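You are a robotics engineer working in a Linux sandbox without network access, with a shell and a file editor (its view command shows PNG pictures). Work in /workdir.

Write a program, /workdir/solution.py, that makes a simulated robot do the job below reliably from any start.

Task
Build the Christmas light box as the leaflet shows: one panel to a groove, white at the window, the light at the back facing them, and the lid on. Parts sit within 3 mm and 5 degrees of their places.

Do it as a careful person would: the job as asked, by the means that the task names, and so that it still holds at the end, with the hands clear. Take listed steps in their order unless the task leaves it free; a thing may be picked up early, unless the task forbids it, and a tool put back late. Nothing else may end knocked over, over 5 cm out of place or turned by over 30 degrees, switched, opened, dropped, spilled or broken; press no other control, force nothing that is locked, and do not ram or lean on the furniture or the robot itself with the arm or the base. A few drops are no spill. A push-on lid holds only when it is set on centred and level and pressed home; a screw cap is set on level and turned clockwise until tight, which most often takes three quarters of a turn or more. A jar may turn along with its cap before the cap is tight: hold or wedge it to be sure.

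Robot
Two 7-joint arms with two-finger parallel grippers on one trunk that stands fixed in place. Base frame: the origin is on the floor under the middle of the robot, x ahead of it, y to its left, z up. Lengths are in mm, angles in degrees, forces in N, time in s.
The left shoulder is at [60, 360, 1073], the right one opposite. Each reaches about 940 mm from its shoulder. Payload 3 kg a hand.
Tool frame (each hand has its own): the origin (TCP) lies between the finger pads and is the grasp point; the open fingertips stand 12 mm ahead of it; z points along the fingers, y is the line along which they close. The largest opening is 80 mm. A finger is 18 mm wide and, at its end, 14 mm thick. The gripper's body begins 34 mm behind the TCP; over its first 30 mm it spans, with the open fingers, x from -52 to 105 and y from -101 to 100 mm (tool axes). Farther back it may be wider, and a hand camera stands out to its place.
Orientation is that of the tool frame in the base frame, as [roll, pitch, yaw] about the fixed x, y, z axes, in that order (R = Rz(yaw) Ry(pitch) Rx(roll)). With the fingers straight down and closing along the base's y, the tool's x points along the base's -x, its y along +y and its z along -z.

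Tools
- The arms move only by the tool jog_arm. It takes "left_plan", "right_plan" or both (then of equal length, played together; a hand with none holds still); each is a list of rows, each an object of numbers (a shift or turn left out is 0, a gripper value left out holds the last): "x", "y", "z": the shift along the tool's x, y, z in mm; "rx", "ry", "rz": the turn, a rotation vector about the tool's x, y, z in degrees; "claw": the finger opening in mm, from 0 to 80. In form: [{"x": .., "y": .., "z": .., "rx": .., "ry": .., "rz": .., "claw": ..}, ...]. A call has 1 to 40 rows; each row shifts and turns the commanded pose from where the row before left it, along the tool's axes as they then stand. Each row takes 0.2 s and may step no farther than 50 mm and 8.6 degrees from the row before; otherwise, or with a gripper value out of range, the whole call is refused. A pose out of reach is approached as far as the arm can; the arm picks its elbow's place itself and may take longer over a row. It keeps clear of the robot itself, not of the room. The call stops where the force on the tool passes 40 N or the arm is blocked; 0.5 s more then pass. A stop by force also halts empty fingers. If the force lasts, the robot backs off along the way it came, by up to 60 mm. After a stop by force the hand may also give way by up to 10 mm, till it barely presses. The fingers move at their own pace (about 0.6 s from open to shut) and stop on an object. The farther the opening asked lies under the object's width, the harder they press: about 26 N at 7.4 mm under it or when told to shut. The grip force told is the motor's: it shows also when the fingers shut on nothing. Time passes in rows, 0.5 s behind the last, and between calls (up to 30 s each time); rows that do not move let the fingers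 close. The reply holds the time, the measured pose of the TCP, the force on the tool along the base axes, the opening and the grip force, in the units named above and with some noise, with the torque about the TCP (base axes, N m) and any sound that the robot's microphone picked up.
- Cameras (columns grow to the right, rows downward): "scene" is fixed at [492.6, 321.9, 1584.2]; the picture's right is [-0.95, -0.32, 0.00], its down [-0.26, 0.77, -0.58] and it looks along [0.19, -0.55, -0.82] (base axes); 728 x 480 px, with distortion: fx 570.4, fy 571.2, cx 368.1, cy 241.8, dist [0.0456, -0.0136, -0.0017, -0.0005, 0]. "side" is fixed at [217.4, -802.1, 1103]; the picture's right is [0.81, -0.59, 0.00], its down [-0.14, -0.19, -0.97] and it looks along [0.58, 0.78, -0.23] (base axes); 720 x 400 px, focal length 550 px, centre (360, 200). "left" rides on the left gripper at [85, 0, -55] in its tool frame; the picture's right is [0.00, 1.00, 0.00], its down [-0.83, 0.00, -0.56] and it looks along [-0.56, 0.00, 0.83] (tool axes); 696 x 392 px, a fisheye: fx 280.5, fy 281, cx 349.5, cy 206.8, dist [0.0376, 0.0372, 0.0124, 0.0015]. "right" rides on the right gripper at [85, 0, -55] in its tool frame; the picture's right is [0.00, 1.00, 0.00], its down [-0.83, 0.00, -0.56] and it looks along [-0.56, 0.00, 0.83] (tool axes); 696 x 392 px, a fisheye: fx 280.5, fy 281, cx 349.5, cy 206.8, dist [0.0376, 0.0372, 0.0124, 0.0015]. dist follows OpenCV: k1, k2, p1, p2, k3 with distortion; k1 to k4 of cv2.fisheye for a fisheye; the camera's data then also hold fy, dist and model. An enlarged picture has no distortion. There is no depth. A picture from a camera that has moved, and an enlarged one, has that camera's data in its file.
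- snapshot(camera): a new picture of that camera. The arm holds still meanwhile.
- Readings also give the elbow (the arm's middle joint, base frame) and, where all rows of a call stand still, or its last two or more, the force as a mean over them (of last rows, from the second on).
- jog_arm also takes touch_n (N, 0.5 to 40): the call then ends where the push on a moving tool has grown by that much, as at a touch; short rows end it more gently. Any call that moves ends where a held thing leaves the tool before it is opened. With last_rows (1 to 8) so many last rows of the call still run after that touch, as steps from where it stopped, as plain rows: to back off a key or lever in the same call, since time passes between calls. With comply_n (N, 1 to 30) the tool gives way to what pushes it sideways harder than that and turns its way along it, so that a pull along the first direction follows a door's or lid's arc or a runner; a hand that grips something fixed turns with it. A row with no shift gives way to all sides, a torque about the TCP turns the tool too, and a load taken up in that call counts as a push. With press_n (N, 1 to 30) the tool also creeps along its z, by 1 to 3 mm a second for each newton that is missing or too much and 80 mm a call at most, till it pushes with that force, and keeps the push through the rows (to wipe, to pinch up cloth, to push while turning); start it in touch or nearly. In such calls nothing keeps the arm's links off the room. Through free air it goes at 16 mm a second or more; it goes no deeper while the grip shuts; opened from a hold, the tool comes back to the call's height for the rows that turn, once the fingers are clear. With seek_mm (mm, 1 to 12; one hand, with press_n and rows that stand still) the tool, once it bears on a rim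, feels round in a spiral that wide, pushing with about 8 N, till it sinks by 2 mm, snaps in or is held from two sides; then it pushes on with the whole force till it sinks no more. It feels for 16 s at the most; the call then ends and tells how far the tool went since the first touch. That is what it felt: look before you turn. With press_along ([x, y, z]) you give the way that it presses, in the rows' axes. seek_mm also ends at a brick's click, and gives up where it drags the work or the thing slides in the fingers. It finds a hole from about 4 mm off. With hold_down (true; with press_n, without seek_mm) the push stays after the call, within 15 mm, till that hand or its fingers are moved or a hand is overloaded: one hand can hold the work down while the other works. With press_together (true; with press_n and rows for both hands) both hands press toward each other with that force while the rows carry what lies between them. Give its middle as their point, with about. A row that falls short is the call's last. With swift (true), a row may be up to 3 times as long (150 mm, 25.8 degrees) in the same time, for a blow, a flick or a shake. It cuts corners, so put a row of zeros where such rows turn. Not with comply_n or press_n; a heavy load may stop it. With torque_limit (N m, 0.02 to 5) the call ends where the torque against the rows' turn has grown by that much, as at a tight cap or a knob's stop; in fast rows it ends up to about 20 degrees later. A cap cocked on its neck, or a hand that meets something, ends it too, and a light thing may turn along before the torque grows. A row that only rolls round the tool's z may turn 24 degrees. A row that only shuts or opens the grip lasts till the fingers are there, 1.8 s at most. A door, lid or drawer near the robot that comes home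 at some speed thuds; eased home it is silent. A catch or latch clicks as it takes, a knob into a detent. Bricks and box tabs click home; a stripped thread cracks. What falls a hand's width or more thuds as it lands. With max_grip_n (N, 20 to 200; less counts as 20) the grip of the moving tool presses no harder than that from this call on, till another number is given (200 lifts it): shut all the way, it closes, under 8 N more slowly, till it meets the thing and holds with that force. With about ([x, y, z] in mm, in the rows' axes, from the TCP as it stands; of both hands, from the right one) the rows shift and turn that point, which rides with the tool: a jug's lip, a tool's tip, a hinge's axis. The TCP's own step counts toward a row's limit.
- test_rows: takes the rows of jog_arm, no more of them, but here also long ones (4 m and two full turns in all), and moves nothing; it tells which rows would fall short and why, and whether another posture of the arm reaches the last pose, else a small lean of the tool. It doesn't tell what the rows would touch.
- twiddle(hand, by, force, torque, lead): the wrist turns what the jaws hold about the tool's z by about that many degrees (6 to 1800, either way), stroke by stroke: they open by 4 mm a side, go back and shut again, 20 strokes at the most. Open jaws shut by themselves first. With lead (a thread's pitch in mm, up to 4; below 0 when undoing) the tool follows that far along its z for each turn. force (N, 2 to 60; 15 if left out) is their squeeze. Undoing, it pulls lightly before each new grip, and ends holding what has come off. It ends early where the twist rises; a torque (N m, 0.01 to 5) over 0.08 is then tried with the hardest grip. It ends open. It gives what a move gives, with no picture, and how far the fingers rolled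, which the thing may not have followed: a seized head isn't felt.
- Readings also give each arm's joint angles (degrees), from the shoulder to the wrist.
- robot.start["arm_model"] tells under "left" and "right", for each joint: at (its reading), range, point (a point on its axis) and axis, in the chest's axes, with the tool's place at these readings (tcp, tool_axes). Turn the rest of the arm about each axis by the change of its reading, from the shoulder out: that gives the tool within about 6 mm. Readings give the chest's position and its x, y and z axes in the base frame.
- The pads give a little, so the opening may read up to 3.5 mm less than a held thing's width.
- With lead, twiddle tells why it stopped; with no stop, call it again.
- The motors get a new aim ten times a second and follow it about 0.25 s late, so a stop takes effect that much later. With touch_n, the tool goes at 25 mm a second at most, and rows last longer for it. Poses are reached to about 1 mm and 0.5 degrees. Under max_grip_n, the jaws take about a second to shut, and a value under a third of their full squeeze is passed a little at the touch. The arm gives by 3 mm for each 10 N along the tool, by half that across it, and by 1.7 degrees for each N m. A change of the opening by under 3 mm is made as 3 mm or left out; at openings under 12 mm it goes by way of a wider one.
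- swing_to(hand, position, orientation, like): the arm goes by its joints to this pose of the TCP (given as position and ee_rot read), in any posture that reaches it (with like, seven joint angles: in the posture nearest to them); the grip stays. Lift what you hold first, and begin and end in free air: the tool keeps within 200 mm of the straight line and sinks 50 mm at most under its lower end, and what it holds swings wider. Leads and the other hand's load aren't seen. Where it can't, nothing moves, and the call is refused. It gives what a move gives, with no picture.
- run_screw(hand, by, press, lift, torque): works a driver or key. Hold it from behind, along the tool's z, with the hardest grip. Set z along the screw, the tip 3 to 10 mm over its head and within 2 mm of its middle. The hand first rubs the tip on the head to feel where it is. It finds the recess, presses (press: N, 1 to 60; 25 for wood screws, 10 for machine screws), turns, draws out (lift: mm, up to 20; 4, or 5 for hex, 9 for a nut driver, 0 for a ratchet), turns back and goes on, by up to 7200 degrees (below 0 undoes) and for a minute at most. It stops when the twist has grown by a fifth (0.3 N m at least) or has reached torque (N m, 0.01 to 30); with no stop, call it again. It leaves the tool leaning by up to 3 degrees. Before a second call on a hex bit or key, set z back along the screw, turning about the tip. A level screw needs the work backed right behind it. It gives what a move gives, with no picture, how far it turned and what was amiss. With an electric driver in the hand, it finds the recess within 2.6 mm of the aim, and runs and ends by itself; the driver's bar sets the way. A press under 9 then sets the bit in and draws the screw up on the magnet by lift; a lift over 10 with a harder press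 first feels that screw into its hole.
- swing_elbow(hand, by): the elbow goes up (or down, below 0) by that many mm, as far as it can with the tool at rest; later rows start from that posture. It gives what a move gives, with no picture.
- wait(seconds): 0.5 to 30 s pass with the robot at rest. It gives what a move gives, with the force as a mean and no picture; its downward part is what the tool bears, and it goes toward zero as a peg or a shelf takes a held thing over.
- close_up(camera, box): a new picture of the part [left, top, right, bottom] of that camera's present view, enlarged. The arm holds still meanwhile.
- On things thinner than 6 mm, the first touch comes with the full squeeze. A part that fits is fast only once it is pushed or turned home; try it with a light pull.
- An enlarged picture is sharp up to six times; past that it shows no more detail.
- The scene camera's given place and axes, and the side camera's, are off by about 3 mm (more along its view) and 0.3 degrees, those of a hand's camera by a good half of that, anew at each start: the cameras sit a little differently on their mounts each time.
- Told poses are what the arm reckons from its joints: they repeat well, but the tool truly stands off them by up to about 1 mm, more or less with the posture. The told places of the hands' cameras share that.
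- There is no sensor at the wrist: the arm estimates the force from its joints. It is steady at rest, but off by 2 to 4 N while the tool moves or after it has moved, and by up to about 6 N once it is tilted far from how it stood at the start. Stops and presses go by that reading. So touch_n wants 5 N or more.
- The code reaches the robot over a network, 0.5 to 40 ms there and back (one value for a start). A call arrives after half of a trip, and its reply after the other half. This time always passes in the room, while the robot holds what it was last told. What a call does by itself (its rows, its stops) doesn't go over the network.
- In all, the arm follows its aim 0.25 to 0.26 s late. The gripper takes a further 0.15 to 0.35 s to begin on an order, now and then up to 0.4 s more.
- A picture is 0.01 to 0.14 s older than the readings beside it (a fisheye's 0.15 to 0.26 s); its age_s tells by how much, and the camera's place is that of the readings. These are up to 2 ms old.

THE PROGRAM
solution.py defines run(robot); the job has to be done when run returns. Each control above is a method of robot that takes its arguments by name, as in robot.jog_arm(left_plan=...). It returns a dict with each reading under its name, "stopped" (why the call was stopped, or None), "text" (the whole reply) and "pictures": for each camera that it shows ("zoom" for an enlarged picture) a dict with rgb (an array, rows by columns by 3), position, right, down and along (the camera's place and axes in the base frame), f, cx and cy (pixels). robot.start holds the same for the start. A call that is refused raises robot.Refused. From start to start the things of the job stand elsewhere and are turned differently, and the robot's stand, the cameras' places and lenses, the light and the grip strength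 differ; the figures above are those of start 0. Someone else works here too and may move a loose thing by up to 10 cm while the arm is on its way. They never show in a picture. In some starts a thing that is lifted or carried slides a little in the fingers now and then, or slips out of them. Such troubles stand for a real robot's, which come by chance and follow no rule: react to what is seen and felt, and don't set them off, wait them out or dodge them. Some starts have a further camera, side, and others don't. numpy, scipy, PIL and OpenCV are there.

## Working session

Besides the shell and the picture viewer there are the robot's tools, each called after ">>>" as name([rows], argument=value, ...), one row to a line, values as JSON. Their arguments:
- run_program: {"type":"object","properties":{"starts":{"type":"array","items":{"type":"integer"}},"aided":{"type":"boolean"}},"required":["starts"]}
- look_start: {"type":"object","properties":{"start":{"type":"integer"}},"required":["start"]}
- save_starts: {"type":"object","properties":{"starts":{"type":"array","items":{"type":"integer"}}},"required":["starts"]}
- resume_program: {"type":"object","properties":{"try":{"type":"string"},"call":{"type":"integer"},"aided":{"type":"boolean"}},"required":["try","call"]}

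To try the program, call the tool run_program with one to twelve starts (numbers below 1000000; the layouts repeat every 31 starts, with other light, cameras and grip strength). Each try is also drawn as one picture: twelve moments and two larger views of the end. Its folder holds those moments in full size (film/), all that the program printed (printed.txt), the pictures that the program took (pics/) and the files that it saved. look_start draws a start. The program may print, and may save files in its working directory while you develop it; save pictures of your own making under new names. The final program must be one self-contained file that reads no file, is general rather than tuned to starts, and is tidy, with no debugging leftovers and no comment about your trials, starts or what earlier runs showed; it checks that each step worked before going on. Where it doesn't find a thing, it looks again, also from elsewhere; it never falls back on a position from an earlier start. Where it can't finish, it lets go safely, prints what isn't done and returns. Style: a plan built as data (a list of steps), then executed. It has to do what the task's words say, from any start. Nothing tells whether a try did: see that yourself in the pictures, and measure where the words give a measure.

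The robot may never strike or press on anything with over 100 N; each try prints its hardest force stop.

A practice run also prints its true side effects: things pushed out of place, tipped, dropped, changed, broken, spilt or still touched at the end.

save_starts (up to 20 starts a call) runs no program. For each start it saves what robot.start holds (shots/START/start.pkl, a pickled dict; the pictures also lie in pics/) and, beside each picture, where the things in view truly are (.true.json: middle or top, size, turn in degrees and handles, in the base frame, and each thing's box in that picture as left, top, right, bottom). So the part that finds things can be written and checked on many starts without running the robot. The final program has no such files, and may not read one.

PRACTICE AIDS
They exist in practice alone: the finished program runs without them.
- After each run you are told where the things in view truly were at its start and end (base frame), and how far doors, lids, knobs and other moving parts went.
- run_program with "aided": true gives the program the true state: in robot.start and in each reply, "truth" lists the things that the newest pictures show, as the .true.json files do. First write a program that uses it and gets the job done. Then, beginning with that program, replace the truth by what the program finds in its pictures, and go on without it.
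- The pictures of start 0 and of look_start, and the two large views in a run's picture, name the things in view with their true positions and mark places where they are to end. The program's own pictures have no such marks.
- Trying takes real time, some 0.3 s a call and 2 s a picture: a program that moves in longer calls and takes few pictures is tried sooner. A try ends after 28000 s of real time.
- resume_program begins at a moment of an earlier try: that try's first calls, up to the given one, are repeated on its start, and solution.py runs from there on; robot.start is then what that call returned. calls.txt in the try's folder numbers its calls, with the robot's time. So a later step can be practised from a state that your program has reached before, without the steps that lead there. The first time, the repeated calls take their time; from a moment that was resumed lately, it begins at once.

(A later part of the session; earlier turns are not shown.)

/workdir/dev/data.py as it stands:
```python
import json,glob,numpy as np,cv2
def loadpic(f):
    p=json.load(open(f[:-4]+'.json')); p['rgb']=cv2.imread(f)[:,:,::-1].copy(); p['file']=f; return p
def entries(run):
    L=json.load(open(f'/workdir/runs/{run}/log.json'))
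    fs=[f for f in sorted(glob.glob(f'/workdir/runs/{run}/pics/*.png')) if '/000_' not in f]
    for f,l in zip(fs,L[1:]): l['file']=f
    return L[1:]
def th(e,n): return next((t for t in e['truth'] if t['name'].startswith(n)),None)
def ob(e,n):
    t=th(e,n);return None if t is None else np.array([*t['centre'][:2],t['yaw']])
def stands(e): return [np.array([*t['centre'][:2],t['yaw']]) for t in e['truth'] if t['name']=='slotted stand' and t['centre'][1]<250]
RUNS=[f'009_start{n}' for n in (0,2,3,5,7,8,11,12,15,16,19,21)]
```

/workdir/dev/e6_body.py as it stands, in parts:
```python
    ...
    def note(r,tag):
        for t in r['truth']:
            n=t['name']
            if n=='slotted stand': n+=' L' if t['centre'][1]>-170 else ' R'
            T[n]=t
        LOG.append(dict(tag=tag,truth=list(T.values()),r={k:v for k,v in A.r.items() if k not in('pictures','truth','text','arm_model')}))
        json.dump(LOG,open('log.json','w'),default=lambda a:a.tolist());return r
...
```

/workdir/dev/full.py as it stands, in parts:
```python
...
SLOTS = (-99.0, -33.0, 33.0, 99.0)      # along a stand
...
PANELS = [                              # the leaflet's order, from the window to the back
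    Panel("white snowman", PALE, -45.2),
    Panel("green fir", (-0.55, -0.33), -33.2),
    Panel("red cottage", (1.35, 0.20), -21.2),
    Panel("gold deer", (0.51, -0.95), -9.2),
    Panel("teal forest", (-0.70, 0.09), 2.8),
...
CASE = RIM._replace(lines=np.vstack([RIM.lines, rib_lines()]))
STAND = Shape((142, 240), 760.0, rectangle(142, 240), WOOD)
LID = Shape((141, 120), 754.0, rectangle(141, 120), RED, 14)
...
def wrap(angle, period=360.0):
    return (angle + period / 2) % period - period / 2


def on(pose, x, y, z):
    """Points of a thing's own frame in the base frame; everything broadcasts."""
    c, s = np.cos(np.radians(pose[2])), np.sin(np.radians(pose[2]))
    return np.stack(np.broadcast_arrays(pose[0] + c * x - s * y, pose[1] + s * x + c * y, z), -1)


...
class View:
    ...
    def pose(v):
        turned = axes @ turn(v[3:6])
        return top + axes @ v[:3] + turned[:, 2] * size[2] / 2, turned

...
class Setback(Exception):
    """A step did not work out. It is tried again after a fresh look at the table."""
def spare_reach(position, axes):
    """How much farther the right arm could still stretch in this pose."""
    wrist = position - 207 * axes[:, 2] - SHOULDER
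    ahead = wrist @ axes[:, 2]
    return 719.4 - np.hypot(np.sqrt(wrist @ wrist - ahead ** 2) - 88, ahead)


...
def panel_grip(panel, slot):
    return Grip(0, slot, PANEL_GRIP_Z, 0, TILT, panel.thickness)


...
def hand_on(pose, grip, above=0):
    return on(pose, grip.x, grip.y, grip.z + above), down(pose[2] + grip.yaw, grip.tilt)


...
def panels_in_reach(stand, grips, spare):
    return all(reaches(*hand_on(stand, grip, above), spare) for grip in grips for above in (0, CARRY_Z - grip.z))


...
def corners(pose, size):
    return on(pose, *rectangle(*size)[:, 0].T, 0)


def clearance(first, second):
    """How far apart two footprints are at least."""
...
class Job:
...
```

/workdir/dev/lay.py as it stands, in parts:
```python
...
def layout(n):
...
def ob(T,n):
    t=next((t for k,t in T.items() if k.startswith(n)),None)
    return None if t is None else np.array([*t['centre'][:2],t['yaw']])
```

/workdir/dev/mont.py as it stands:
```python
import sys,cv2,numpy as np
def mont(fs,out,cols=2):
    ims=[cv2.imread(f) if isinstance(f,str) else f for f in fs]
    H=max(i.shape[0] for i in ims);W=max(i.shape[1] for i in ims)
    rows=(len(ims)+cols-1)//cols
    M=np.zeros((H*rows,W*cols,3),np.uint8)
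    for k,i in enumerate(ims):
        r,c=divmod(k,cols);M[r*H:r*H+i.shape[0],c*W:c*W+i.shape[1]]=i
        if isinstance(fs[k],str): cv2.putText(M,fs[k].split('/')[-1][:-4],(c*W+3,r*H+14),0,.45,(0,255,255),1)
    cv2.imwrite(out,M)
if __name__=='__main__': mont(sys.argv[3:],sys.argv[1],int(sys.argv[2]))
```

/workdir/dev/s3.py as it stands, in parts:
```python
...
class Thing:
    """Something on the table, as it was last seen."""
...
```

>>> run_program(starts=[22,23,24,25,26,27,28,29,30])

```text
start 22: the program ran to its end; ended at 394 s after 291 calls; force stops 0; side effects: none; picture: runs/025_start22/film.png
truly, at the start (base frame, mm): light box case middle [784.0, -136.0, 789.0], turned 87.0 degrees; white snowman panel middle [619.0, 78.0, 793.0], turned -95.0 degrees; green fir panel middle [808.0, -360.0, 793.0], turned -92.0 degrees; red cottage panel middle [676.0, -356.0, 793.0], turned -92.0 degrees; gold deer panel middle [751.0, 66.0, 793.0], turned -95.0 degrees; teal forest panel middle [685.0, 72.0, 793.0], turned -95.0 degrees; purple mountain panel middle [742.0, -358.0, 793.0], turned -92.0 degrees; blue sky panel middle [817.0, 60.0, 793.0], turned -95.0 degrees; light panel middle [877.0, -362.0, 793.0], turned -92.0 degrees; red light box lid middle [630.0, -173.0, 757.0], turned -81.0 degrees; tiny present middle [610.0, 230.0, 754.0], turned -90.0 degrees; model lamp post middle [675.0, 230.0, 775.0], turned -90.0 degrees; slotted stand middle [721.0, 69.0, 750.0], turned -95.0 degrees; battery tea light middle [610.0, 300.0, 760.0], turned -90.0 degrees; gold tree middle [745.0, 230.0, 777.0], turned -90.0 degrees; snowman figure middle [680.0, 305.0, 770.0], turned -90.0 degrees
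truly, at the end (base frame, mm): light box case middle [784.0, -193.0, 789.0], turned 101.0 degrees; white snowman panel middle [828.0, -185.0, 791.0], turned 101.0 degrees; green fir panel middle [817.0, -187.0, 791.0], turned 101.0 degrees; red cottage panel middle [805.0, -189.0, 791.0], turned 101.0 degrees; gold deer panel middle [793.0, -191.0, 791.0], turned 101.0 degrees; teal forest panel middle [781.0, -194.0, 791.0], turned 101.0 degrees; purple mountain panel middle [770.0, -196.0, 791.0], turned 101.0 degrees; blue sky panel middle [758.0, -198.0, 791.0], turned 101.0 degrees; light panel middle [742.0, -201.0, 791.0], turned 101.0 degrees; red light box lid middle [784.0, -192.0, 844.0], turned -79.0 degrees; slotted stand middle [776.0, -360.0, 750.0], turned -92.0 degrees; low wall middle [707.0, 675.0, 774.0], turned -90.0 degrees
Setback while trying to bring the case within reach: the case is not where it was.
The light box is built.

start 23: the program ran to its end; ended at 339 s after 289 calls; force stops 0; side effects: none; picture: runs/025_start23/film.png
truly, at the start (base frame, mm): light box case middle [792.0, -149.0, 789.0], turned -92.0 degrees; white snowman panel middle [674.0, 40.0, 793.0], turned -86.0 degrees; green fir panel middle [791.0, -355.0, 793.0], turned -95.0 degrees; red cottage panel middle [659.0, -344.0, 793.0], turned -95.0 degrees; gold deer panel middle [805.0, 49.0, 793.0], turned -86.0 degrees; teal forest panel middle [739.0, 45.0, 793.0], turned -86.0 degrees; purple mountain panel middle [725.0, -350.0, 793.0], turned -95.0 degrees; blue sky panel middle [871.0, 54.0, 793.0], turned -86.0 degrees; light panel middle [859.0, -361.0, 793.0], turned -95.0 degrees; red light box lid middle [648.0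, -164.0, 757.0], turned -95.0 degrees; model lamp post middle [675.0, 230.0, 775.0], turned -90.0 degrees; tiny present middle [610.0, 230.0, 754.0], turned -90.0 degrees; gold tree middle [745.0, 230.0, 777.0], turned -90.0 degrees; snowman figure middle [680.0, 305.0, 770.0], turned -90.0 degrees; battery tea light middle [610.0, 300.0, 760.0], turned -90.0 degrees; slotted stand middle [775.0, 47.0, 750.0], turned -86.0 degrees
truly, at the end (base frame, mm): light box case middle [791.0, -155.0, 789.0], turned -91.0 degrees; white snowman panel middle [746.0, -154.0, 791.0], turned -91.0 degrees; green fir panel middle [758.0, -154.0, 791.0], turned -91.0 degrees; red cottage panel middle [770.0, -154.0, 791.0], turned -91.0 degrees; gold deer panel middle [782.0, -154.0, 791.0], turned -91.0 degrees; teal forest panel middle [794.0, -155.0, 791.0], turned -92.0 degrees; purple mountain panel middle [806.0, -155.0, 791.0], turned -91.0 degrees; blue sky panel middle [818.0, -156.0, 791.0], turned -91.0 degrees; light panel middle [834.0, -156.0, 791.0], turned -91.0 degrees; red light box lid middle [791.0, -156.0, 844.0], turned -91.0 degrees; slotted stand middle [748.0, -355.0, 750.0], turned -95.0 degrees; low wall middle [707.0, 675.0, 774.0], turned -90.0 degrees
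Setback while trying to put the red cottage panel in: stopped in row 5 (right hand): the held thing left the tool; the commanded pose is now the measured one.
The light box is built.

start 24: the program ran to its end; ended at 369 s after 284 calls; force stops 0; side effects: none; picture: runs/025_start24/film.png
truly, at the start (base frame, mm): light box case middle [820.0, -195.0, 789.0], turned 10.0 degrees; white snowman panel middle [671.0, -2.0, 793.0], turned -91.0 degrees; green fir panel middle [727.0, -420.0, 793.0], turned -98.0 degrees; red cottage panel middle [597.0, -402.0, 793.0], turned -98.0 degrees; gold deer panel middle [803.0, -5.0, 793.0], turned -91.0 degrees; teal forest panel middle [737.0, -3.0, 793.0], turned -91.0 degrees; purple mountain panel middle [662.0, -411.0, 793.0], turned -98.0 degrees; blue sky panel middle [869.0, -6.0, 793.0], turned -91.0 degrees; light panel middle [795.0, -429.0, 793.0], turned -98.0 degrees; red light box lid middle [653.0, -239.0, 757.0], turned -88.0 degrees; slotted stand middle [697.0, -416.0, 750.0], turned -98.0 degrees; low wall middle [707.0, 625.0, 774.0], turned -90.0 degrees
truly, at the end (base frame, mm): light box case middle [769.0, -202.0, 789.0], turned 10.0 degrees; white snowman panel middle [776.0, -246.0, 791.0], turned 10.0 degrees; green fir panel middle [774.0, -234.0, 791.0], turned 10.0 degrees; red cottage panel middle [772.0, -222.0, 791.0], turned 10.0 degrees; gold deer panel middle [770.0, -210.0, 791.0], turned 11.0 degrees; teal forest panel middle [768.0, -199.0, 791.0], turned 10.0 degrees; purple mountain panel middle [766.0, -187.0, 791.0], turned 10.0 degrees; blue sky panel middle [764.0, -175.0, 791.0], turned 10.0 degrees; light panel middle [761.0, -159.0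, 791.0], turned 10.0 degrees; red light box lid middle [769.0, -202.0, 844.0], turned 10.0 degrees; slotted stand middle [698.0, -416.0, 750.0], turned -98.0 degrees; low wall middle [707.0, 625.0, 774.0], turned -90.0 degrees
Setback while trying to put the blue sky panel in: the panel seems to have turned in the fingers.
The light box is built.

start 25: the program ran to its end; ended at 161 s after 111 calls; force stops 0; side effects: none; picture: runs/025_start25/film.png
truly, at the start (base frame, mm): light box case middle [843.0, -188.0, 789.0], turned 10.0 degrees; white snowman panel middle [717.0, 9.0, 793.0], turned -72.0 degrees; green fir panel middle [772.0, -372.0, 793.0], turned -91.0 degrees; red cottage panel middle [640.0, -371.0, 793.0], turned -91.0 degrees; gold deer panel middle [843.0, 49.0, 793.0], turned -72.0 degrees; teal forest panel middle [780.0, 29.0, 793.0], turned -72.0 degrees; purple mountain panel middle [706.0, -371.0, 793.0], turned -91.0 degrees; blue sky panel middle [906.0, 69.0, 793.0], turned -72.0 degrees; light panel middle [840.0, -372.0, 793.0], turned -91.0 degrees; red light box lid middle [676.0, -172.0, 757.0], turned -93.0 degrees; low wall middle [757.0, 675.0, 774.0], turned -90.0 degrees; battery tea light middle [660.0, 300.0, 760.0], turned -90.0 degrees
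truly, at the end (base frame, mm): light box case middle [768.0, -206.0, 789.0], turned 10.0 degrees; white snowman panel middle [717.0, 9.0, 793.0], turned -72.0 degrees; green fir panel middle [772.0, -372.0, 793.0], turned -91.0 degrees; red cottage panel middle [640.0, -371.0, 793.0], turned -91.0 degrees; gold deer panel middle [843.0, 49.0, 793.0], turned -72.0 degrees; teal forest panel middle [780.0, 29.0, 793.0], turned -72.0 degrees; purple mountain panel middle [706.0, -371.0, 793.0], turned -91.0 degrees; blue sky panel middle [906.0, 69.0, 793.0], turned -72.0 degrees; light panel middle [840.0, -372.0, 793.0], turned -91.0 degrees; red light box lid middle [620.0, -171.0, 757.0], turned -93.0 degrees; slotted stand middle [741.0, -372.0, 750.0], turned -91.0 degrees; low wall middle [757.0, 675.0, 774.0], turned -90.0 degrees; battery tea light middle [660.0, 300.0, 760.0], turned -90.0 degrees
Setback while trying to bring the left stand within reach: there is no room to slide the left stand.
Setback while trying to bring the left stand within reach: there is no room to slide the left stand.
Setback while trying to bring the left stand within reach: there is no room to slide the left stand.
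Setback while trying to bring the left stand within reach: there is no room to slide the left stand.
Setback while trying to bring the left stand within reach: there is no room to slide the left stand.
Setback while trying to bring the left stand within reach: there is no room to slide the left stand.
Not done: bring the left stand within reach; put the white snowman panel in; put the green fir panel in; put the red cottage panel in; put the gold deer panel in; put the teal forest panel in; put the purple mountain panel in; put the blue sky panel in; put the light panel in; put the lid on.

start 26: the program ran to its end; ended at 313 s after 254 calls; force stops 0; side effects: none; picture: runs/025_start26/film.png
truly, at the start (base frame, mm): light box case middle [801.0, -106.0, 789.0], turned 174.0 degrees; white snowman panel middle [668.0, 97.0, 793.0], turned -88.0 degrees; green fir panel middle [799.0, -334.0, 793.0], turned -93.0 degrees; red cottage panel middle [667.0, -326.0, 793.0], turned -93.0 degrees; gold deer panel middle [800.0, 101.0, 793.0], turned -88.0 degrees; teal forest panel middle [734.0, 99.0, 793.0], turned -88.0 degrees; purple mountain panel middle [733.0, -330.0, 793.0], turned -93.0 degrees; blue sky panel middle [866.0, 102.0, 793.0], turned -88.0 degrees; light panel middle [867.0, -338.0, 793.0], turned -93.0 degrees; red light box lid middle [646.0, -111.0, 757.0], turned -97.0 degrees; battery tea light middle [610.0, 350.0, 760.0], turned -90.0 degrees; low wall middle [707.0, 725.0, 774.0], turned -90.0 degrees
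truly, at the end (base frame, mm): light box case middle [797.0, -106.0, 789.0], turned 175.0 degrees; white snowman panel middle [801.0, -61.0, 791.0], turned 175.0 degrees; green fir panel middle [800.0, -73.0, 791.0], turned 175.0 degrees; red cottage panel middle [799.0, -86.0, 791.0], turned 175.0 degrees; gold deer panel middle [797.0, -97.0, 791.0], turned 175.0 degrees; teal forest panel middle [797.0, -109.0, 791.0], turned 175.0 degrees; purple mountain panel middle [796.0, -121.0, 791.0], turned 175.0 degrees; blue sky panel middle [795.0, -133.0, 791.0], turned 175.0 degrees; light panel middle [794.0, -149.0, 791.0], turned 175.0 degrees; red light box lid middle [797.0, -107.0, 844.0], turned -5.0 degrees; slotted stand middle [753.0, -332.0, 750.0], turned -93.0 degrees; battery tea light middle [610.0, 350.0, 760.0], turned -90.0 degrees; low wall middle [707.0, 725.0, 774.0], turned -90.0 degrees
The light box is built.

start 27: the program ran to its end; ended at 290 s after 256 calls; force stops 0; side effects: none; picture: runs/025_start27/film.png
truly, at the start (base frame, mm): light box case middle [800.0, -184.0, 789.0], turned -82.0 degrees; white snowman panel middle [661.0, 25.0, 793.0], turned -98.0 degrees; green fir panel middle [753.0, -367.0, 793.0], turned -80.0 degrees; red cottage panel middle [623.0, -389.0, 793.0], turned -80.0 degrees; gold deer panel middle [792.0, 7.0, 793.0], turned -98.0 degrees; teal forest panel middle [727.0, 16.0, 793.0], turned -98.0 degrees; purple mountain panel middle [688.0, -378.0, 793.0], turned -80.0 degrees; blue sky panel middle [857.0, -2.0, 793.0], turned -98.0 degrees; light panel middle [820.0, -355.0, 793.0], turned -80.0 degrees; red light box lid middle [621.0, -170.0, 757.0], turned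 14.0 degrees; slotted stand middle [762.0, 11.0, 750.0], turned -98.0 degrees; model lamp post middle [675.0, 230.0, 775.0], turned -90.0 degrees; tiny present middle [610.0, 230.0, 754.0], turned -90.0 degrees; gold tree middle [745.0, 230.0, 777.0], turned -90.0 degrees; slotted stand middle [723.0, -372.0, 750.0], turned -80.0 degrees; snowman figure middle [680.0, 305.0, 770.0], turned -90.0 degrees
truly, at the end (base frame, mm): light box case middle [793.0, -192.0, 789.0], turned -86.0 degrees; white snowman panel middle [748.0, -195.0, 791.0], turned -86.0 degrees; green fir panel middle [760.0, -194.0, 791.0], turned -86.0 degrees; red cottage panel middle [772.0, -193.0, 791.0], turned -86.0 degrees; gold deer panel middle [784.0, -193.0, 791.0], turned -86.0 degrees; teal forest panel middle [795.0, -192.0, 791.0], turned -86.0 degrees; purple mountain panel middle [808.0, -191.0, 791.0], turned -86.0 degrees; blue sky panel middle [819.0, -190.0, 791.0], turned -86.0 degrees; light panel middle [836.0, -189.0, 791.0], turned -86.0 degrees; red light box lid middle [793.0, -193.0, 844.0], turned 94.0 degrees; slotted stand middle [723.0, -372.0, 750.0], turned -80.0 degrees; low wall middle [707.0, 675.0, 774.0], turned -90.0 degrees
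The light box is built.

start 28: the program ran to its end; ended at 298 s after 263 calls; force stops 0; side effects: none; picture: runs/025_start28/film.png
truly, at the start (base frame, mm): light box case middle [819.0, -110.0, 789.0], turned -79.0 degrees; white snowman panel middle [649.0, 68.0, 793.0], turned -87.0 degrees; green fir panel middle [770.0, -324.0, 793.0], turned -89.0 degrees; red cottage panel middle [638.0, -326.0, 793.0], turned -89.0 degrees; gold deer panel middle [780.0, 75.0, 793.0], turned -87.0 degrees; teal forest panel middle [715.0, 71.0, 793.0], turned -87.0 degrees; purple mountain panel middle [704.0, -325.0, 793.0], turned -89.0 degrees; blue sky panel middle [846.0, 78.0, 793.0], turned -87.0 degrees; light panel middle [839.0, -324.0, 793.0], turned -89.0 degrees; red light box lid middle [660.0, -119.0, 757.0], turned -81.0 degrees; battery tea light middle [660.0, 350.0, 760.0], turned -90.0 degrees; slotted stand middle [740.0, -325.0, 750.0], turned -89.0 degrees; low wall middle [757.0, 725.0, 774.0], turned -90.0 degrees
truly, at the end (base frame, mm): light box case middle [778.0, -120.0, 789.0], turned -87.0 degrees; white snowman panel middle [733.0, -122.0, 791.0], turned -87.0 degrees; green fir panel middle [745.0, -122.0, 791.0], turned -88.0 degrees; red cottage panel middle [757.0, -121.0, 791.0], turned -87.0 degrees; gold deer panel middle [769.0, -121.0, 791.0], turned -87.0 degrees; teal forest panel middle [780.0, -120.0, 791.0], turned -87.0 degrees; purple mountain panel middle [793.0, -120.0, 791.0], turned -87.0 degrees; blue sky panel middle [805.0, -119.0, 791.0], turned -88.0 degrees; light panel middle [821.0, -118.0, 791.0], turned -87.0 degrees; red light box lid middle [777.0, -120.0, 844.0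], turned -88.0 degrees; slotted stand middle [740.0, -325.0, 750.0], turned -89.0 degrees; battery tea light middle [660.0, 350.0, 760.0], turned -90.0 degrees; low wall middle [757.0, 725.0, 774.0], turned -90.0 degrees
The light box is built.

start 29: the program ran to its end; ended at 298 s after 265 calls; force stops 0; side effects: none; picture: runs/025_start29/film.png
truly, at the start (base frame, mm): light box case middle [821.0, -156.0, 789.0], turned -101.0 degrees; white snowman panel middle [608.0, 29.0, 793.0], turned -83.0 degrees; green fir panel middle [801.0, -350.0, 793.0], turned -98.0 degrees; red cottage panel middle [670.0, -330.0, 793.0], turned -98.0 degrees; gold deer panel middle [739.0, 44.0, 793.0], turned -83.0 degrees; teal forest panel middle [673.0, 37.0, 793.0], turned -83.0 degrees; purple mountain panel middle [736.0, -340.0, 793.0], turned -98.0 degrees; blue sky panel middle [804.0, 52.0, 793.0], turned -83.0 degrees; light panel middle [869.0, -360.0, 793.0], turned -98.0 degrees; red light box lid middle [663.0, -150.0, 757.0], turned -95.0 degrees; model lamp post middle [675.0, 230.0, 775.0], turned -90.0 degrees; tiny present middle [610.0, 230.0, 754.0], turned -90.0 degrees; slotted stand middle [709.0, 41.0, 750.0], turned -83.0 degrees; gold tree middle [745.0, 230.0, 777.0], turned -90.0 degrees; snowman figure middle [680.0, 305.0, 770.0], turned -90.0 degrees; battery tea light middle [610.0, 300.0, 760.0], turned -90.0 degrees
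truly, at the end (base frame, mm): light box case middle [801.0, -155.0, 789.0], turned -105.0 degrees; white snowman panel middle [757.0, -144.0, 791.0], turned -105.0 degrees; green fir panel middle [769.0, -147.0, 791.0], turned -105.0 degrees; red cottage panel middle [781.0, -149.0, 791.0], turned -105.0 degrees; gold deer panel middle [792.0, -153.0, 791.0], turned -105.0 degrees; teal forest panel middle [804.0, -155.0, 791.0], turned -105.0 degrees; purple mountain panel middle [815.0, -159.0, 791.0], turned -105.0 degrees; blue sky panel middle [827.0, -161.0, 791.0], turned -105.0 degrees; light panel middle [843.0, -166.0, 791.0], turned -105.0 degrees; red light box lid middle [800.0, -154.0, 844.0], turned -105.0 degrees; slotted stand middle [755.0, -345.0, 750.0], turned -99.0 degrees; low wall middle [707.0, 675.0, 774.0], turned -90.0 degrees
The light box is built.

start 30: the program ran to its end; ended at 351 s after 265 calls; force stops 0; side effects: none; picture: runs/025_start30/film.png
truly, at the start (base frame, mm): light box case middle [831.0, -189.0, 789.0], turned 92.0 degrees; white snowman panel middle [608.0, 7.0, 793.0], turned -93.0 degrees; green fir panel middle [714.0, -359.0, 793.0], turned -93.0 degrees; red cottage panel middle [583.0, -352.0, 793.0], turned -93.0 degrees; gold deer panel middle [740.0, -1.0, 793.0], turned -93.0 degrees; teal forest panel middle [674.0, 3.0, 793.0], turned -93.0 degrees; purple mountain panel middle [649.0, -355.0, 793.0], turned -93.0 degrees; blue sky panel middle [806.0, -4.0, 793.0], turned -93.0 degrees; light panel middle [783.0, -362.0, 793.0], turned -93.0 degrees; red light box lid middle [655.0, -180.0, 757.0], turned -109.0 degrees; slotted stand middle [710.0, 1.0, 750.0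], turned -93.0 degrees; model lamp post middle [675.0, 230.0, 775.0], turned -90.0 degrees; tiny present middle [610.0, 230.0, 754.0], turned -90.0 degrees; gold tree middle [745.0, 230.0, 777.0], turned -90.0 degrees; battery tea light middle [610.0, 300.0, 760.0], turned -90.0 degrees; snowman figure middle [680.0, 305.0, 770.0], turned -90.0 degrees
truly, at the end (base frame, mm): light box case middle [792.0, -196.0, 789.0], turned 109.0 degrees; white snowman panel middle [835.0, -181.0, 791.0], turned 109.0 degrees; green fir panel middle [823.0, -185.0, 791.0], turned 109.0 degrees; red cottage panel middle [812.0, -189.0, 791.0], turned 109.0 degrees; gold deer panel middle [800.0, -193.0, 791.0], turned 109.0 degrees; teal forest panel middle [789.0, -197.0, 791.0], turned 109.0 degrees; purple mountain panel middle [778.0, -200.0, 791.0], turned 109.0 degrees; blue sky panel middle [767.0, -205.0, 791.0], turned 109.0 degrees; light panel middle [751.0, -210.0, 791.0], turned 108.0 degrees; red light box lid middle [792.0, -196.0, 844.0], turned -71.0 degrees; slotted stand middle [683.0, -357.0, 750.0], turned -93.0 degrees; low wall middle [707.0, 675.0, 774.0], turned -90.0 degrees
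The light box is built.
```

```bash
cd /workdir/dev; cat > t30.py <<'E'
from d2 import *
def T(n,s,p):
    t=Thing(n,s);t.pose=np.array(p,float);return t
stand=T('left',STAND,(811.5,39,-72));right=T('r',STAND,(741,-372,-91));case=T('c',CASE,(768,-206,10));lid=T('l',LID,(620,-171,-93))
grips=[panel_grip(PANELS[0],s) for s in SLOTS]
for dx in range(-100,-221,-10):
    row=''
    for dy in range(-90,31,10):
        p=stand.pose+(dx,dy,0)
        lat=abs((p-stand.pose)@on((0,0,p[2]),1,0,0))
        c=min(clearance((p,STAND.size),o.footprint) for o in(case,lid))
        row+=' %s%s%s%4.0f'%('R' if panels_in_reach(p,grips,16) else 'r' if panels_in_reach(p,grips,7) else '.','L' if lat<=20 else '.','C' if c>=5 else '.',min(spare_reach(*hand_on(p,g,a)) for g in grips for a in(0,120)))
    print(dx,row)
E
python t30.py
```

```text
-100  ... -13 ... -17 ... -21 ... -25 .L. -29 .L. -33 .L. -37 .LC -41 ..C -46 ..C -50 ..C -55 ..C -60 ..C -65
-110  ...  -4 ...  -8 ... -12 ... -16 .L. -20 .L. -24 .L. -28 .LC -33 ..C -37 ..C -42 ..C -46 ..C -51 ..C -56
-120  ...   5 ...   2 ...  -2 .L.  -6 .L. -11 .L. -15 .L. -19 .LC -24 ..C -28 ..C -33 ..C -38 ..C -42 ..C -47
-130  r..  15 r..  11 ...   7 .L.   3 .L.  -2 .L.  -6 .L. -10 ..C -15 ..C -19 ..C -24 ..C -29 ..C -34 ..C -39
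-140  R..  24 R..  20 r..  16 rL.  12 rL.   7 .L.   3 .L.  -1 ..C  -6 ..C -11 ..C -15 ..C -20 ..C -25 ..C -30
-150  R..  33 R..  29 R..  25 RL.  21 RL.  16 rL.  12 rL.   7 ..C   3 ..C  -2 ..C  -7 ..C -12 ..C -17 ..C -22
-160  R..  42 R..  38 RL.  34 RL.  30 RL.  25 RL.  21 R..  16 r.C  12 ..C   7 ..C   2 ..C  -3 ..C  -8 ..C -13
-170  R..  51 R..  47 RL.  43 RL.  39 RL.  34 RL.  30 R.C  25 R.C  20 r.C  16 r.C  11 ..C   6 ..C   1 ..C  -5
-180  R..  60 R..  56 RL.  52 RL.  47 RL.  43 RL.  38 R.C  34 R.C  29 R.C  24 R.C  19 r.C  14 r.C   9 ..C   4
-190  R..  69 RL.  65 RL.  61 RL.  56 RL.  52 R..  47 R.C  43 R.C  38 R.C  33 R.C  28 R.C  23 R.C  17 r.C  12
-200  R..  78 RL.  74 RL.  70 RL.  65 RL.  61 R.C  56 R.C  51 R.C  46 R.C  41 R.C  36 R.C  31 R.C  26 R.C  21
-210  R..  87 RL.  83 RL.  79 RL.  74 RL.  69 R.C  65 R.C  60 R.C  55 R.C  50 R.C  45 R.C  40 R.C  34 R.C  29
-220  RL.  96 RL.  92 RL.  87 RL.  83 R..  78 R.C  73 R.C  69 R.C  64 R.C  58 R.C  53 R.C  48 R.C  43 R.C  37
```

View /workdir/runs/025_start25/film.png

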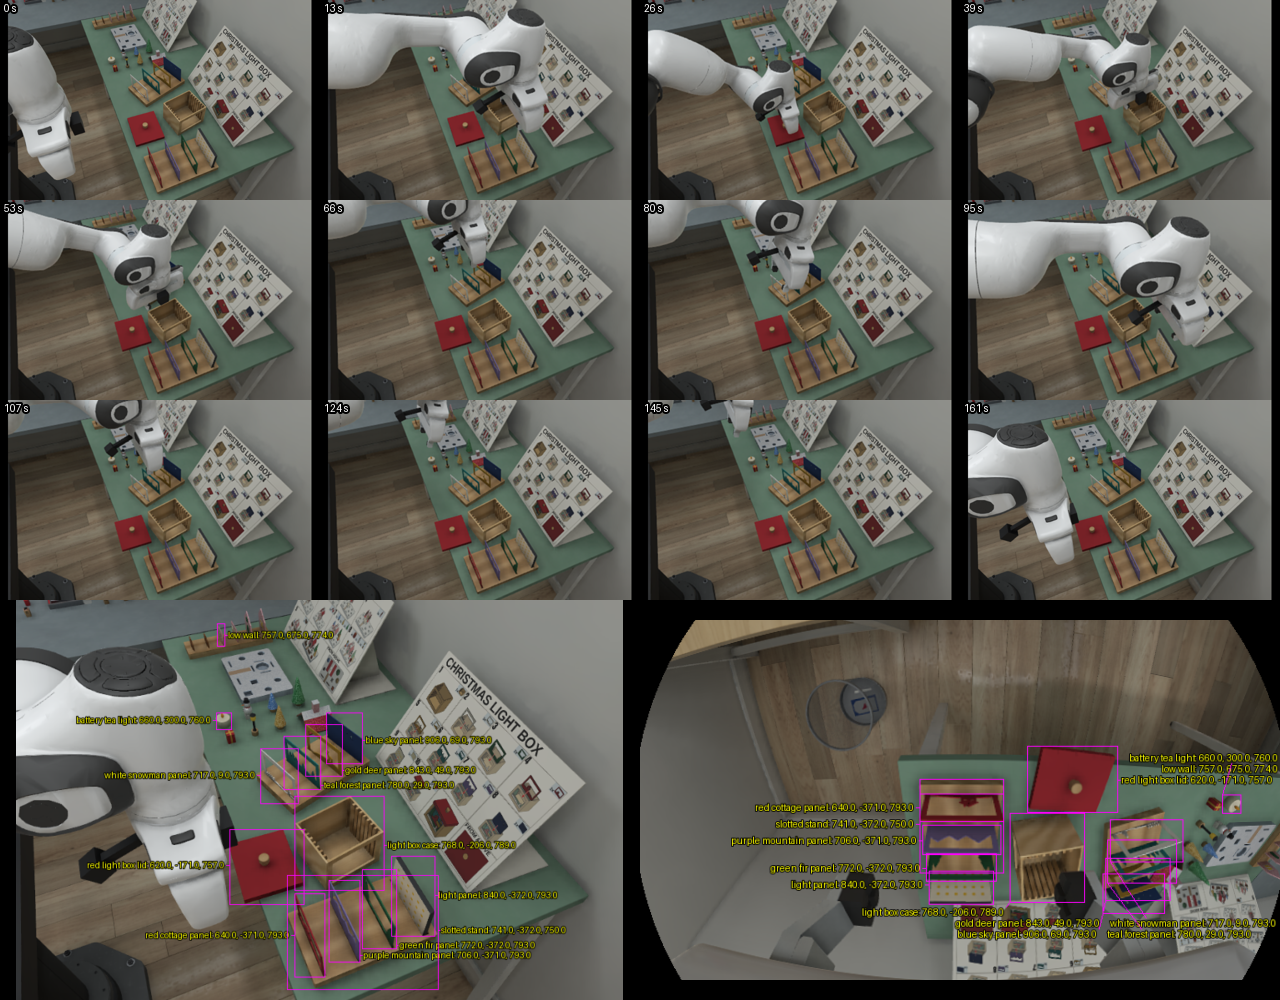

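>>> save_starts(starts=[22,23,24,25,26,27,28,29,30])

```text
shots/22: start.pkl, pics/000_scene.true.json, pics/000_right.true.json, pics/000_left.true.json, pics/000_side.true.json
shots/23: start.pkl, pics/000_scene.true.json, pics/000_right.true.json, pics/000_left.true.json, pics/000_side.true.json
shots/24: start.pkl, pics/000_scene.true.json, pics/000_right.true.json, pics/000_left.true.json, pics/000_side.true.json
shots/25: start.pkl, pics/000_scene.true.json, pics/000_right.true.json, pics/000_left.true.json, pics/000_side.true.json
shots/26: start.pkl, pics/000_scene.true.json, pics/000_right.true.json, pics/000_left.true.json, pics/000_side.true.json
shots/27: start.pkl, pics/000_scene.true.json, pics/000_right.true.json, pics/000_left.true.json, pics/000_side.true.json
shots/28: start.pkl, pics/000_scene.true.json, pics/000_right.true.json, pics/000_left.true.json, pics/000_side.true.json
shots/29: start.pkl, pics/000_scene.true.json, pics/000_right.true.json, pics/000_left.true.json, pics/000_side.true.json
shots/30: start.pkl, pics/000_scene.true.json, pics/000_right.true.json, pics/000_left.true.json, pics/000_side.true.json
```

```bash
cd /workdir; ls shots | tr '\n' ' '; cat dev/lay.py dev/data.py; grep -l plan_slide dev/t*.py
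```

```text
0 1 10 11 12 13 14 15 16 17 18 19 2 20 21 22 23 24 25 26 27 28 29 3 30 4 5 6 7 8 9 import json,glob,numpy as np
def layout(n):
    T={}
    for f in glob.glob(f'/workdir/shots/{n}/pics/*.true.json'):
        for t in json.load(open(f))['things']:
            k=t['name']
            if k=='slotted stand':
                if t['centre'][1]>250: continue
                k+=' L' if t['centre'][1]>-170 else ' R'
            T[k]=t
    return T
def ob(T,n):
    t=next((t for k,t in T.items() if k.startswith(n)),None)
    return None if t is None else np.array([*t['centre'][:2],t['yaw']])
import json,glob,numpy as np,cv2
def loadpic(f):
    p=json.load(open(f[:-4]+'.json')); p['rgb']=cv2.imread(f)[:,:,::-1].copy(); p['file']=f; return p
def entries(run):
    L=json.load(open(f'/workdir/runs/{run}/log.json'))
    fs=[f for f in sorted(glob.glob(f'/workdir/runs/{run}/pics/*.png')) if '/000_' not in f]
    for f,l in zip(fs,L[1:]): l['file']=f
    return L[1:]
def th(e,n): return next((t for t in e['truth'] if t['name'].startswith(n)),None)
def ob(e,n):
    t=th(e,n);return None if t is None else np.array([*t['centre'][:2],t['yaw']])
def stands(e): return [np.array([*t['centre'][:2],t['yaw']]) for t in e['truth'] if t['name']=='slotted stand' and t['centre'][1]<250]
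RUNS=[f'009_start{n}' for n in (0,2,3,5,7,8,11,12,15,16,19,21)]
```

```bash
cd /workdir/dev; cat > t31.py <<'E'
from d2 import *
import full
from lay import layout,ob
ORDER={'L':[0,4,3,6],'R':[2,5,1,7]}
def setup(n):
    T=layout(n);job=Job.__new__(Job);job.case,job.lid=Thing('case',CASE),Thing('lid',LID);job.stands=[Thing('right stand',STAND),Thing('left stand',STAND)];job.slots={}
    job.case.pose,job.lid.pose=ob(T,'light box case'),ob(T,'red light');job.lid.pose[2]=-90+wrap(job.lid.pose[2]+90,180)
    for st,k in zip(job.stands,'RL'):
        P=[ob(T,PANELS[i].name+' panel') for i in ORDER[k]];st.pose=np.mean([P[0],P[2]],0);st.pose[:2]=on(st.pose,0,33,0)[:2]
        for i,s in zip(ORDER[k],SLOTS): job.slots[PANELS[i]]=st,panel_grip(PANELS[i],s)
    lw=ob(T,'low wall');bt=ob(T,'battery tea');job.front=(bt[0]-76) if bt is not None else 534
    job.leaflet=ob(T,'light box leaflet');return job
def trial(a):
    n,seed=a;rng=np.random.default_rng(seed*100+n);job=setup(n);things=[job.case,job.lid,*job.stands];note=[]
    if seed>2:
        t=things[seed%2]
        for _ in range(200):
            d=rng.uniform(30,100);w=rng.uniform(0,6.3);p=t.pose+(d*np.cos(w),d*np.sin(w),rng.uniform(-10,10));C=corners(p,t.shape.size)
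            if all(clearance((p,t.shape.size),o.footprint)>5 for o in things if o is not t) and C[:,0].min()>job.front and C[:,0].max()<job.leaflet[0]-85: note.append(f'{t.name} moved {p-t.pose}');t.pose=p;break
    for t in things: t.pose=t.pose+rng.normal(size=3)*(1.5,1.5,.3)
    job.inspect_case=lambda:None;sl=[]
    def slide(thing,plan):
        if plan is None: raise Setback('no room '+thing.name)
        sl.append((thing.name,np.round(plan[0][-1]-thing.pose).tolist()));thing.pose=plan[0][-1]+rng.normal(size=3)*(1.5,1.5,.4)
    job.slide=slide;t0=time.time()
    try:
        for f,arg in((job.bring_case_in_reach,[]),*((job.bring_stand_in_reach,[s]) for s in job.stands)):
            for k in range(3):
                try: f(*arg);break
                except Setback as e:
                    if k==2 or 'room' in str(e): raise
        return n,seed,None,sl,note,time.time()-t0
    except Setback as e: return n,seed,str(e),sl,note,time.time()-t0
if __name__=='__main__':
    from multiprocessing import Pool
    with Pool(2) as p: R=p.map(trial,[(n,s) for n in range(31) for s in range(int(sys.argv[1]))],chunksize=2)
    for r in R:
        if r[2] or (r[1]==0 and len(sys.argv)>2): print(*r[:5])
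    print(len(R),'fails',sum(bool(r[2]) for r in R),'slides',sum(len(r[3]) for r in R),'max time',max(r[5] for r in R))
E
time OMP_NUM_THREADS=1 python t31.py 15 v
```

```text
multiprocessing.pool.RemoteTraceback: 
"""
Traceback (most recent call last):
  File "/workdir/dev/t31.py", line 19, in trial
    if all(clearance((p,t.shape.size),o.footprint)>5 for o in things if o is not t) and C[:,0].min()>job.front and C[:,0].max()<job.leaflet[0]-85: note.append(f'{t.name} moved {p-t.pose}');t.pose=p;break
                                                                                                                                ~~~~~~~~~~~^^^
TypeError: 'NoneType' object is not subscriptable
"""

The above exception was the direct cause of the following exception:

Traceback (most recent call last):
  File "/workdir/dev/t31.py", line 36, in <module>
    with Pool(2) as p: R=p.map(trial,[(n,s) for n in range(31) for s in range(int(sys.argv[1]))],chunksize=2)
                         ~~~~~^^^^^^^^^^^^^^^^^^^^^^^^^^^^^^^^^^^^^^^^^^^^^^^^^^^^^^^^^^^^^^^^^^^^^^^^^^^^^^^
TypeError: 'NoneType' object is not subscriptable

real	0m7.951s
user	0m14.251s
sys	0m0.212s
```

```bash
cd /workdir/dev; python - <<'E'
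from lay import *
print([(n,ob(layout(n),'light box leaflet'),ob(layout(n),'battery tea')) for n in range(31)].__repr__().replace('array','').replace(' ',''))
E
sed -i "s/C\[:,0\].max()<job.leaflet\[0\]-85/C[:,0].max()<930/" t31.py; time OMP_NUM_THREADS=1 python t31.py 15 v
```

```text
[(0,None,([610.,300.,-90.])),(1,None,([610.,300.,-90.])),(2,None,None),(3,None,([610.,300.,-90.])),(4,None,([610.,300.,-90.])),(5,None,([610.,350.,-90.])),(6,None,([610.,300.,-90.])),(7,None,None),(8,None,([610.,300.,-90.])),(9,None,([610.,300.,-90.])),(10,None,([610.,300.,-90.])),(11,None,None),(12,None,None),(13,None,([610.,300.,-90.])),(14,None,([610.,300.,-90.])),(15,None,([610.,300.,-90.])),(16,None,([610.,300.,-90.])),(17,None,None),(18,None,None),(19,None,([610.,300.,-90.])),(20,None,None),(21,None,([610.,300.,-90.])),(22,None,([610.,300.,-90.])),(23,None,([610.,300.,-90.])),(24,None,None),(25,None,([660.,300.,-90.])),(26,None,([610.,350.,-90.])),(27,None,None),(28,None,([660.,350.,-90.])),(29,None,([610.,300.,-90.])),(30,None,([610.,300.,-90.]))]
0 0 None [('left stand', [-35.0, -10.0, 0.0])] []
1 0 None [('left stand', [-45.0, -10.0, 0.0])] []
2 0 None [('left stand', [-55.0, -10.0, 0.0])] []
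3 0 None [('case', [-5.0, 0.0, -5.0])] []
4 0 None [('right stand', [-20.0, 0.0, 0.0]), ('left stand', [-70.0, -25.0, 0.0])] []
5 0 None [('lid', [-10.0, 0.0, 0.0]), ('case', [-35.0, 0.0, 15.0]), ('left stand', [-95.0, -15.0, 0.0])] []
6 0 None [('lid', [-30.0, 10.0, 0.0]), ('case', [-50.0, -15.0, -20.0]), ('left stand', [-35.0, -5.0, 0.0])] []
7 0 None [('left stand', [-85.0, 5.0, 0.0])] []
8 0 None [('case', [-20.0, -5.0, -10.0]), ('left stand', [-115.0, -25.0, 0.0])] []
9 0 None [] []
10 0 None [('case', [-5.0, 0.0, -5.0]), ('left stand', [-10.0, -5.0, 0.0])] []
11 0 None [('lid', [-15.0, -5.0, 0.0]), ('case', [-50.0, -15.0, 20.0]), ('left stand', [-55.0, -10.0, 0.0])] []
12 0 None [('left stand', [-35.0, -5.0, 0.0])] []
13 0 None [('case', [-15.0, 0.0, -5.0]), ('left stand', [-55.0, -5.0, 0.0])] []
14 0 None [('case', [-10.0, 0.0, 15.0]), ('left stand', [-30.0, 0.0, 0.0])] []
15 0 None [('lid', [-15.0, 0.0, 0.0]), ('case', [-40.0, -10.0, -20.0]), ('left stand', [-25.0, -5.0, 0.0])] []
16 0 None [('lid', [-40.0, 0.0, 0.0]), ('case', [-35.0, -5.0, -10.0]), ('left stand', [-85.0, -15.0, 0.0])] []
17 0 None [('left stand', [-45.0, 0.0, 0.0])] []
18 0 None [('left stand', [-80.0, -20.0, 0.0])] []
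19 0 None [('lid', [-20.0, -10.0, 0.0]), ('case', [-45.0, -5.0, -5.0]), ('right stand', [-20.0, 0.0, 0.0]), ('left stand', [-15.0, 0.0, 0.0])] []
20 0 None [('case', [-10.0, -5.0, -5.0]), ('left stand', [-35.0, -10.0, 0.0])] []
21 0 None [('left stand', [-100.0, -30.0, 0.0])] []
22 0 None [('case', [-25.0, 0.0, 10.0]), ('right stand', [-30.0, 0.0, 0.0]), ('left stand', [-60.0, -15.0, 0.0])] []
23 0 None [('left stand', [-115.0, -20.0, 0.0])] []
23 11 no room left stand [] ['lid moved [-18.4  53.6  -7.1]']
24 0 None [('lid', [-35.0, 0.0, 0.0]), ('case', [-55.0, -5.0, 5.0]), ('left stand', [-85.0, -5.0, 0.0])] []
25 0 no room left stand [('lid', [-55.0, 0.0, 0.0]), ('case', [-75.0, -20.0, 0.0])] []
25 1 no room left stand [('lid', [-55.0, 0.0, 0.0]), ('case', [-70.0, -20.0, 0.0])] []
25 2 no room left stand [('lid', [-60.0, 0.0, 0.0]), ('case', [-80.0, -5.0, 0.0])] []
25 3 no room left stand [('lid', [-50.0, 5.0, 0.0]), ('case', [-80.0, -5.0, 0.0])] ['lid moved [-8.9 36.8 -9.7]']
25 4 no room left stand [('lid', [-60.0, 45.0, 0.0]), ('case', [-95.0, -25.0, 10.0])] ['case moved [16.  32.5 -8. ]']
25 5 no room left stand [('lid', [-65.0, 60.0, 0.0]), ('case', [-80.0, -5.0, 0.0])] ['lid moved [  6.3 -29.8  -9.5]']
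25 6 no room lid [] ['case moved [-23.6  46.6   0.2]']
25 8 no room left stand [('lid', [-50.0, 0.0, 0.0]), ('case', [-55.0, -5.0, 0.0])] ['case moved [-13.8 -34.4   0.7]']
25 10 no room lid [] ['case moved [-5.8 47.7  2.9]']
25 11 no room left stand [('lid', [-45.0, 0.0, 0.0]), ('case', [-75.0, -15.0, 0.0])] ['lid moved [-8.8 36.6 -3.9]']
25 12 no room lid [] ['case moved [-8.4 90.3  4.6]']
25 14 no room lid [] ['case moved [-20.9  49.3   1.7]']
26 0 None [('right stand', [-20.0, 0.0, 0.0]), ('left stand', [-135.0, -25.0, 0.0])] []
27 0 None [('case', [-10.0, 0.0, -5.0]), ('left stand', [-70.0, -5.0, 0.0])] []
28 0 None [('lid', [-20.0, 0.0, 0.0]), ('case', [-35.0, 0.0, -15.0]), ('left stand', [-100.0, -25.0, 0.0])] []
29 0 None [('case', [-15.0, -5.0, -5.0]), ('right stand', [-20.0, 0.0, 0.0]), ('left stand', [-50.0, -15.0, 0.0])] []
30 0 None [('lid', [-20.0, 5.0, 0.0]), ('case', [-40.0, -10.0, 20.0]), ('left stand', [-25.0, -5.0, 0.0])] []
465 fails 13 slides 941 max time 2.3252458572387695
real	0m59.395s
user	1m53.546s
sys	0m0.418s
```

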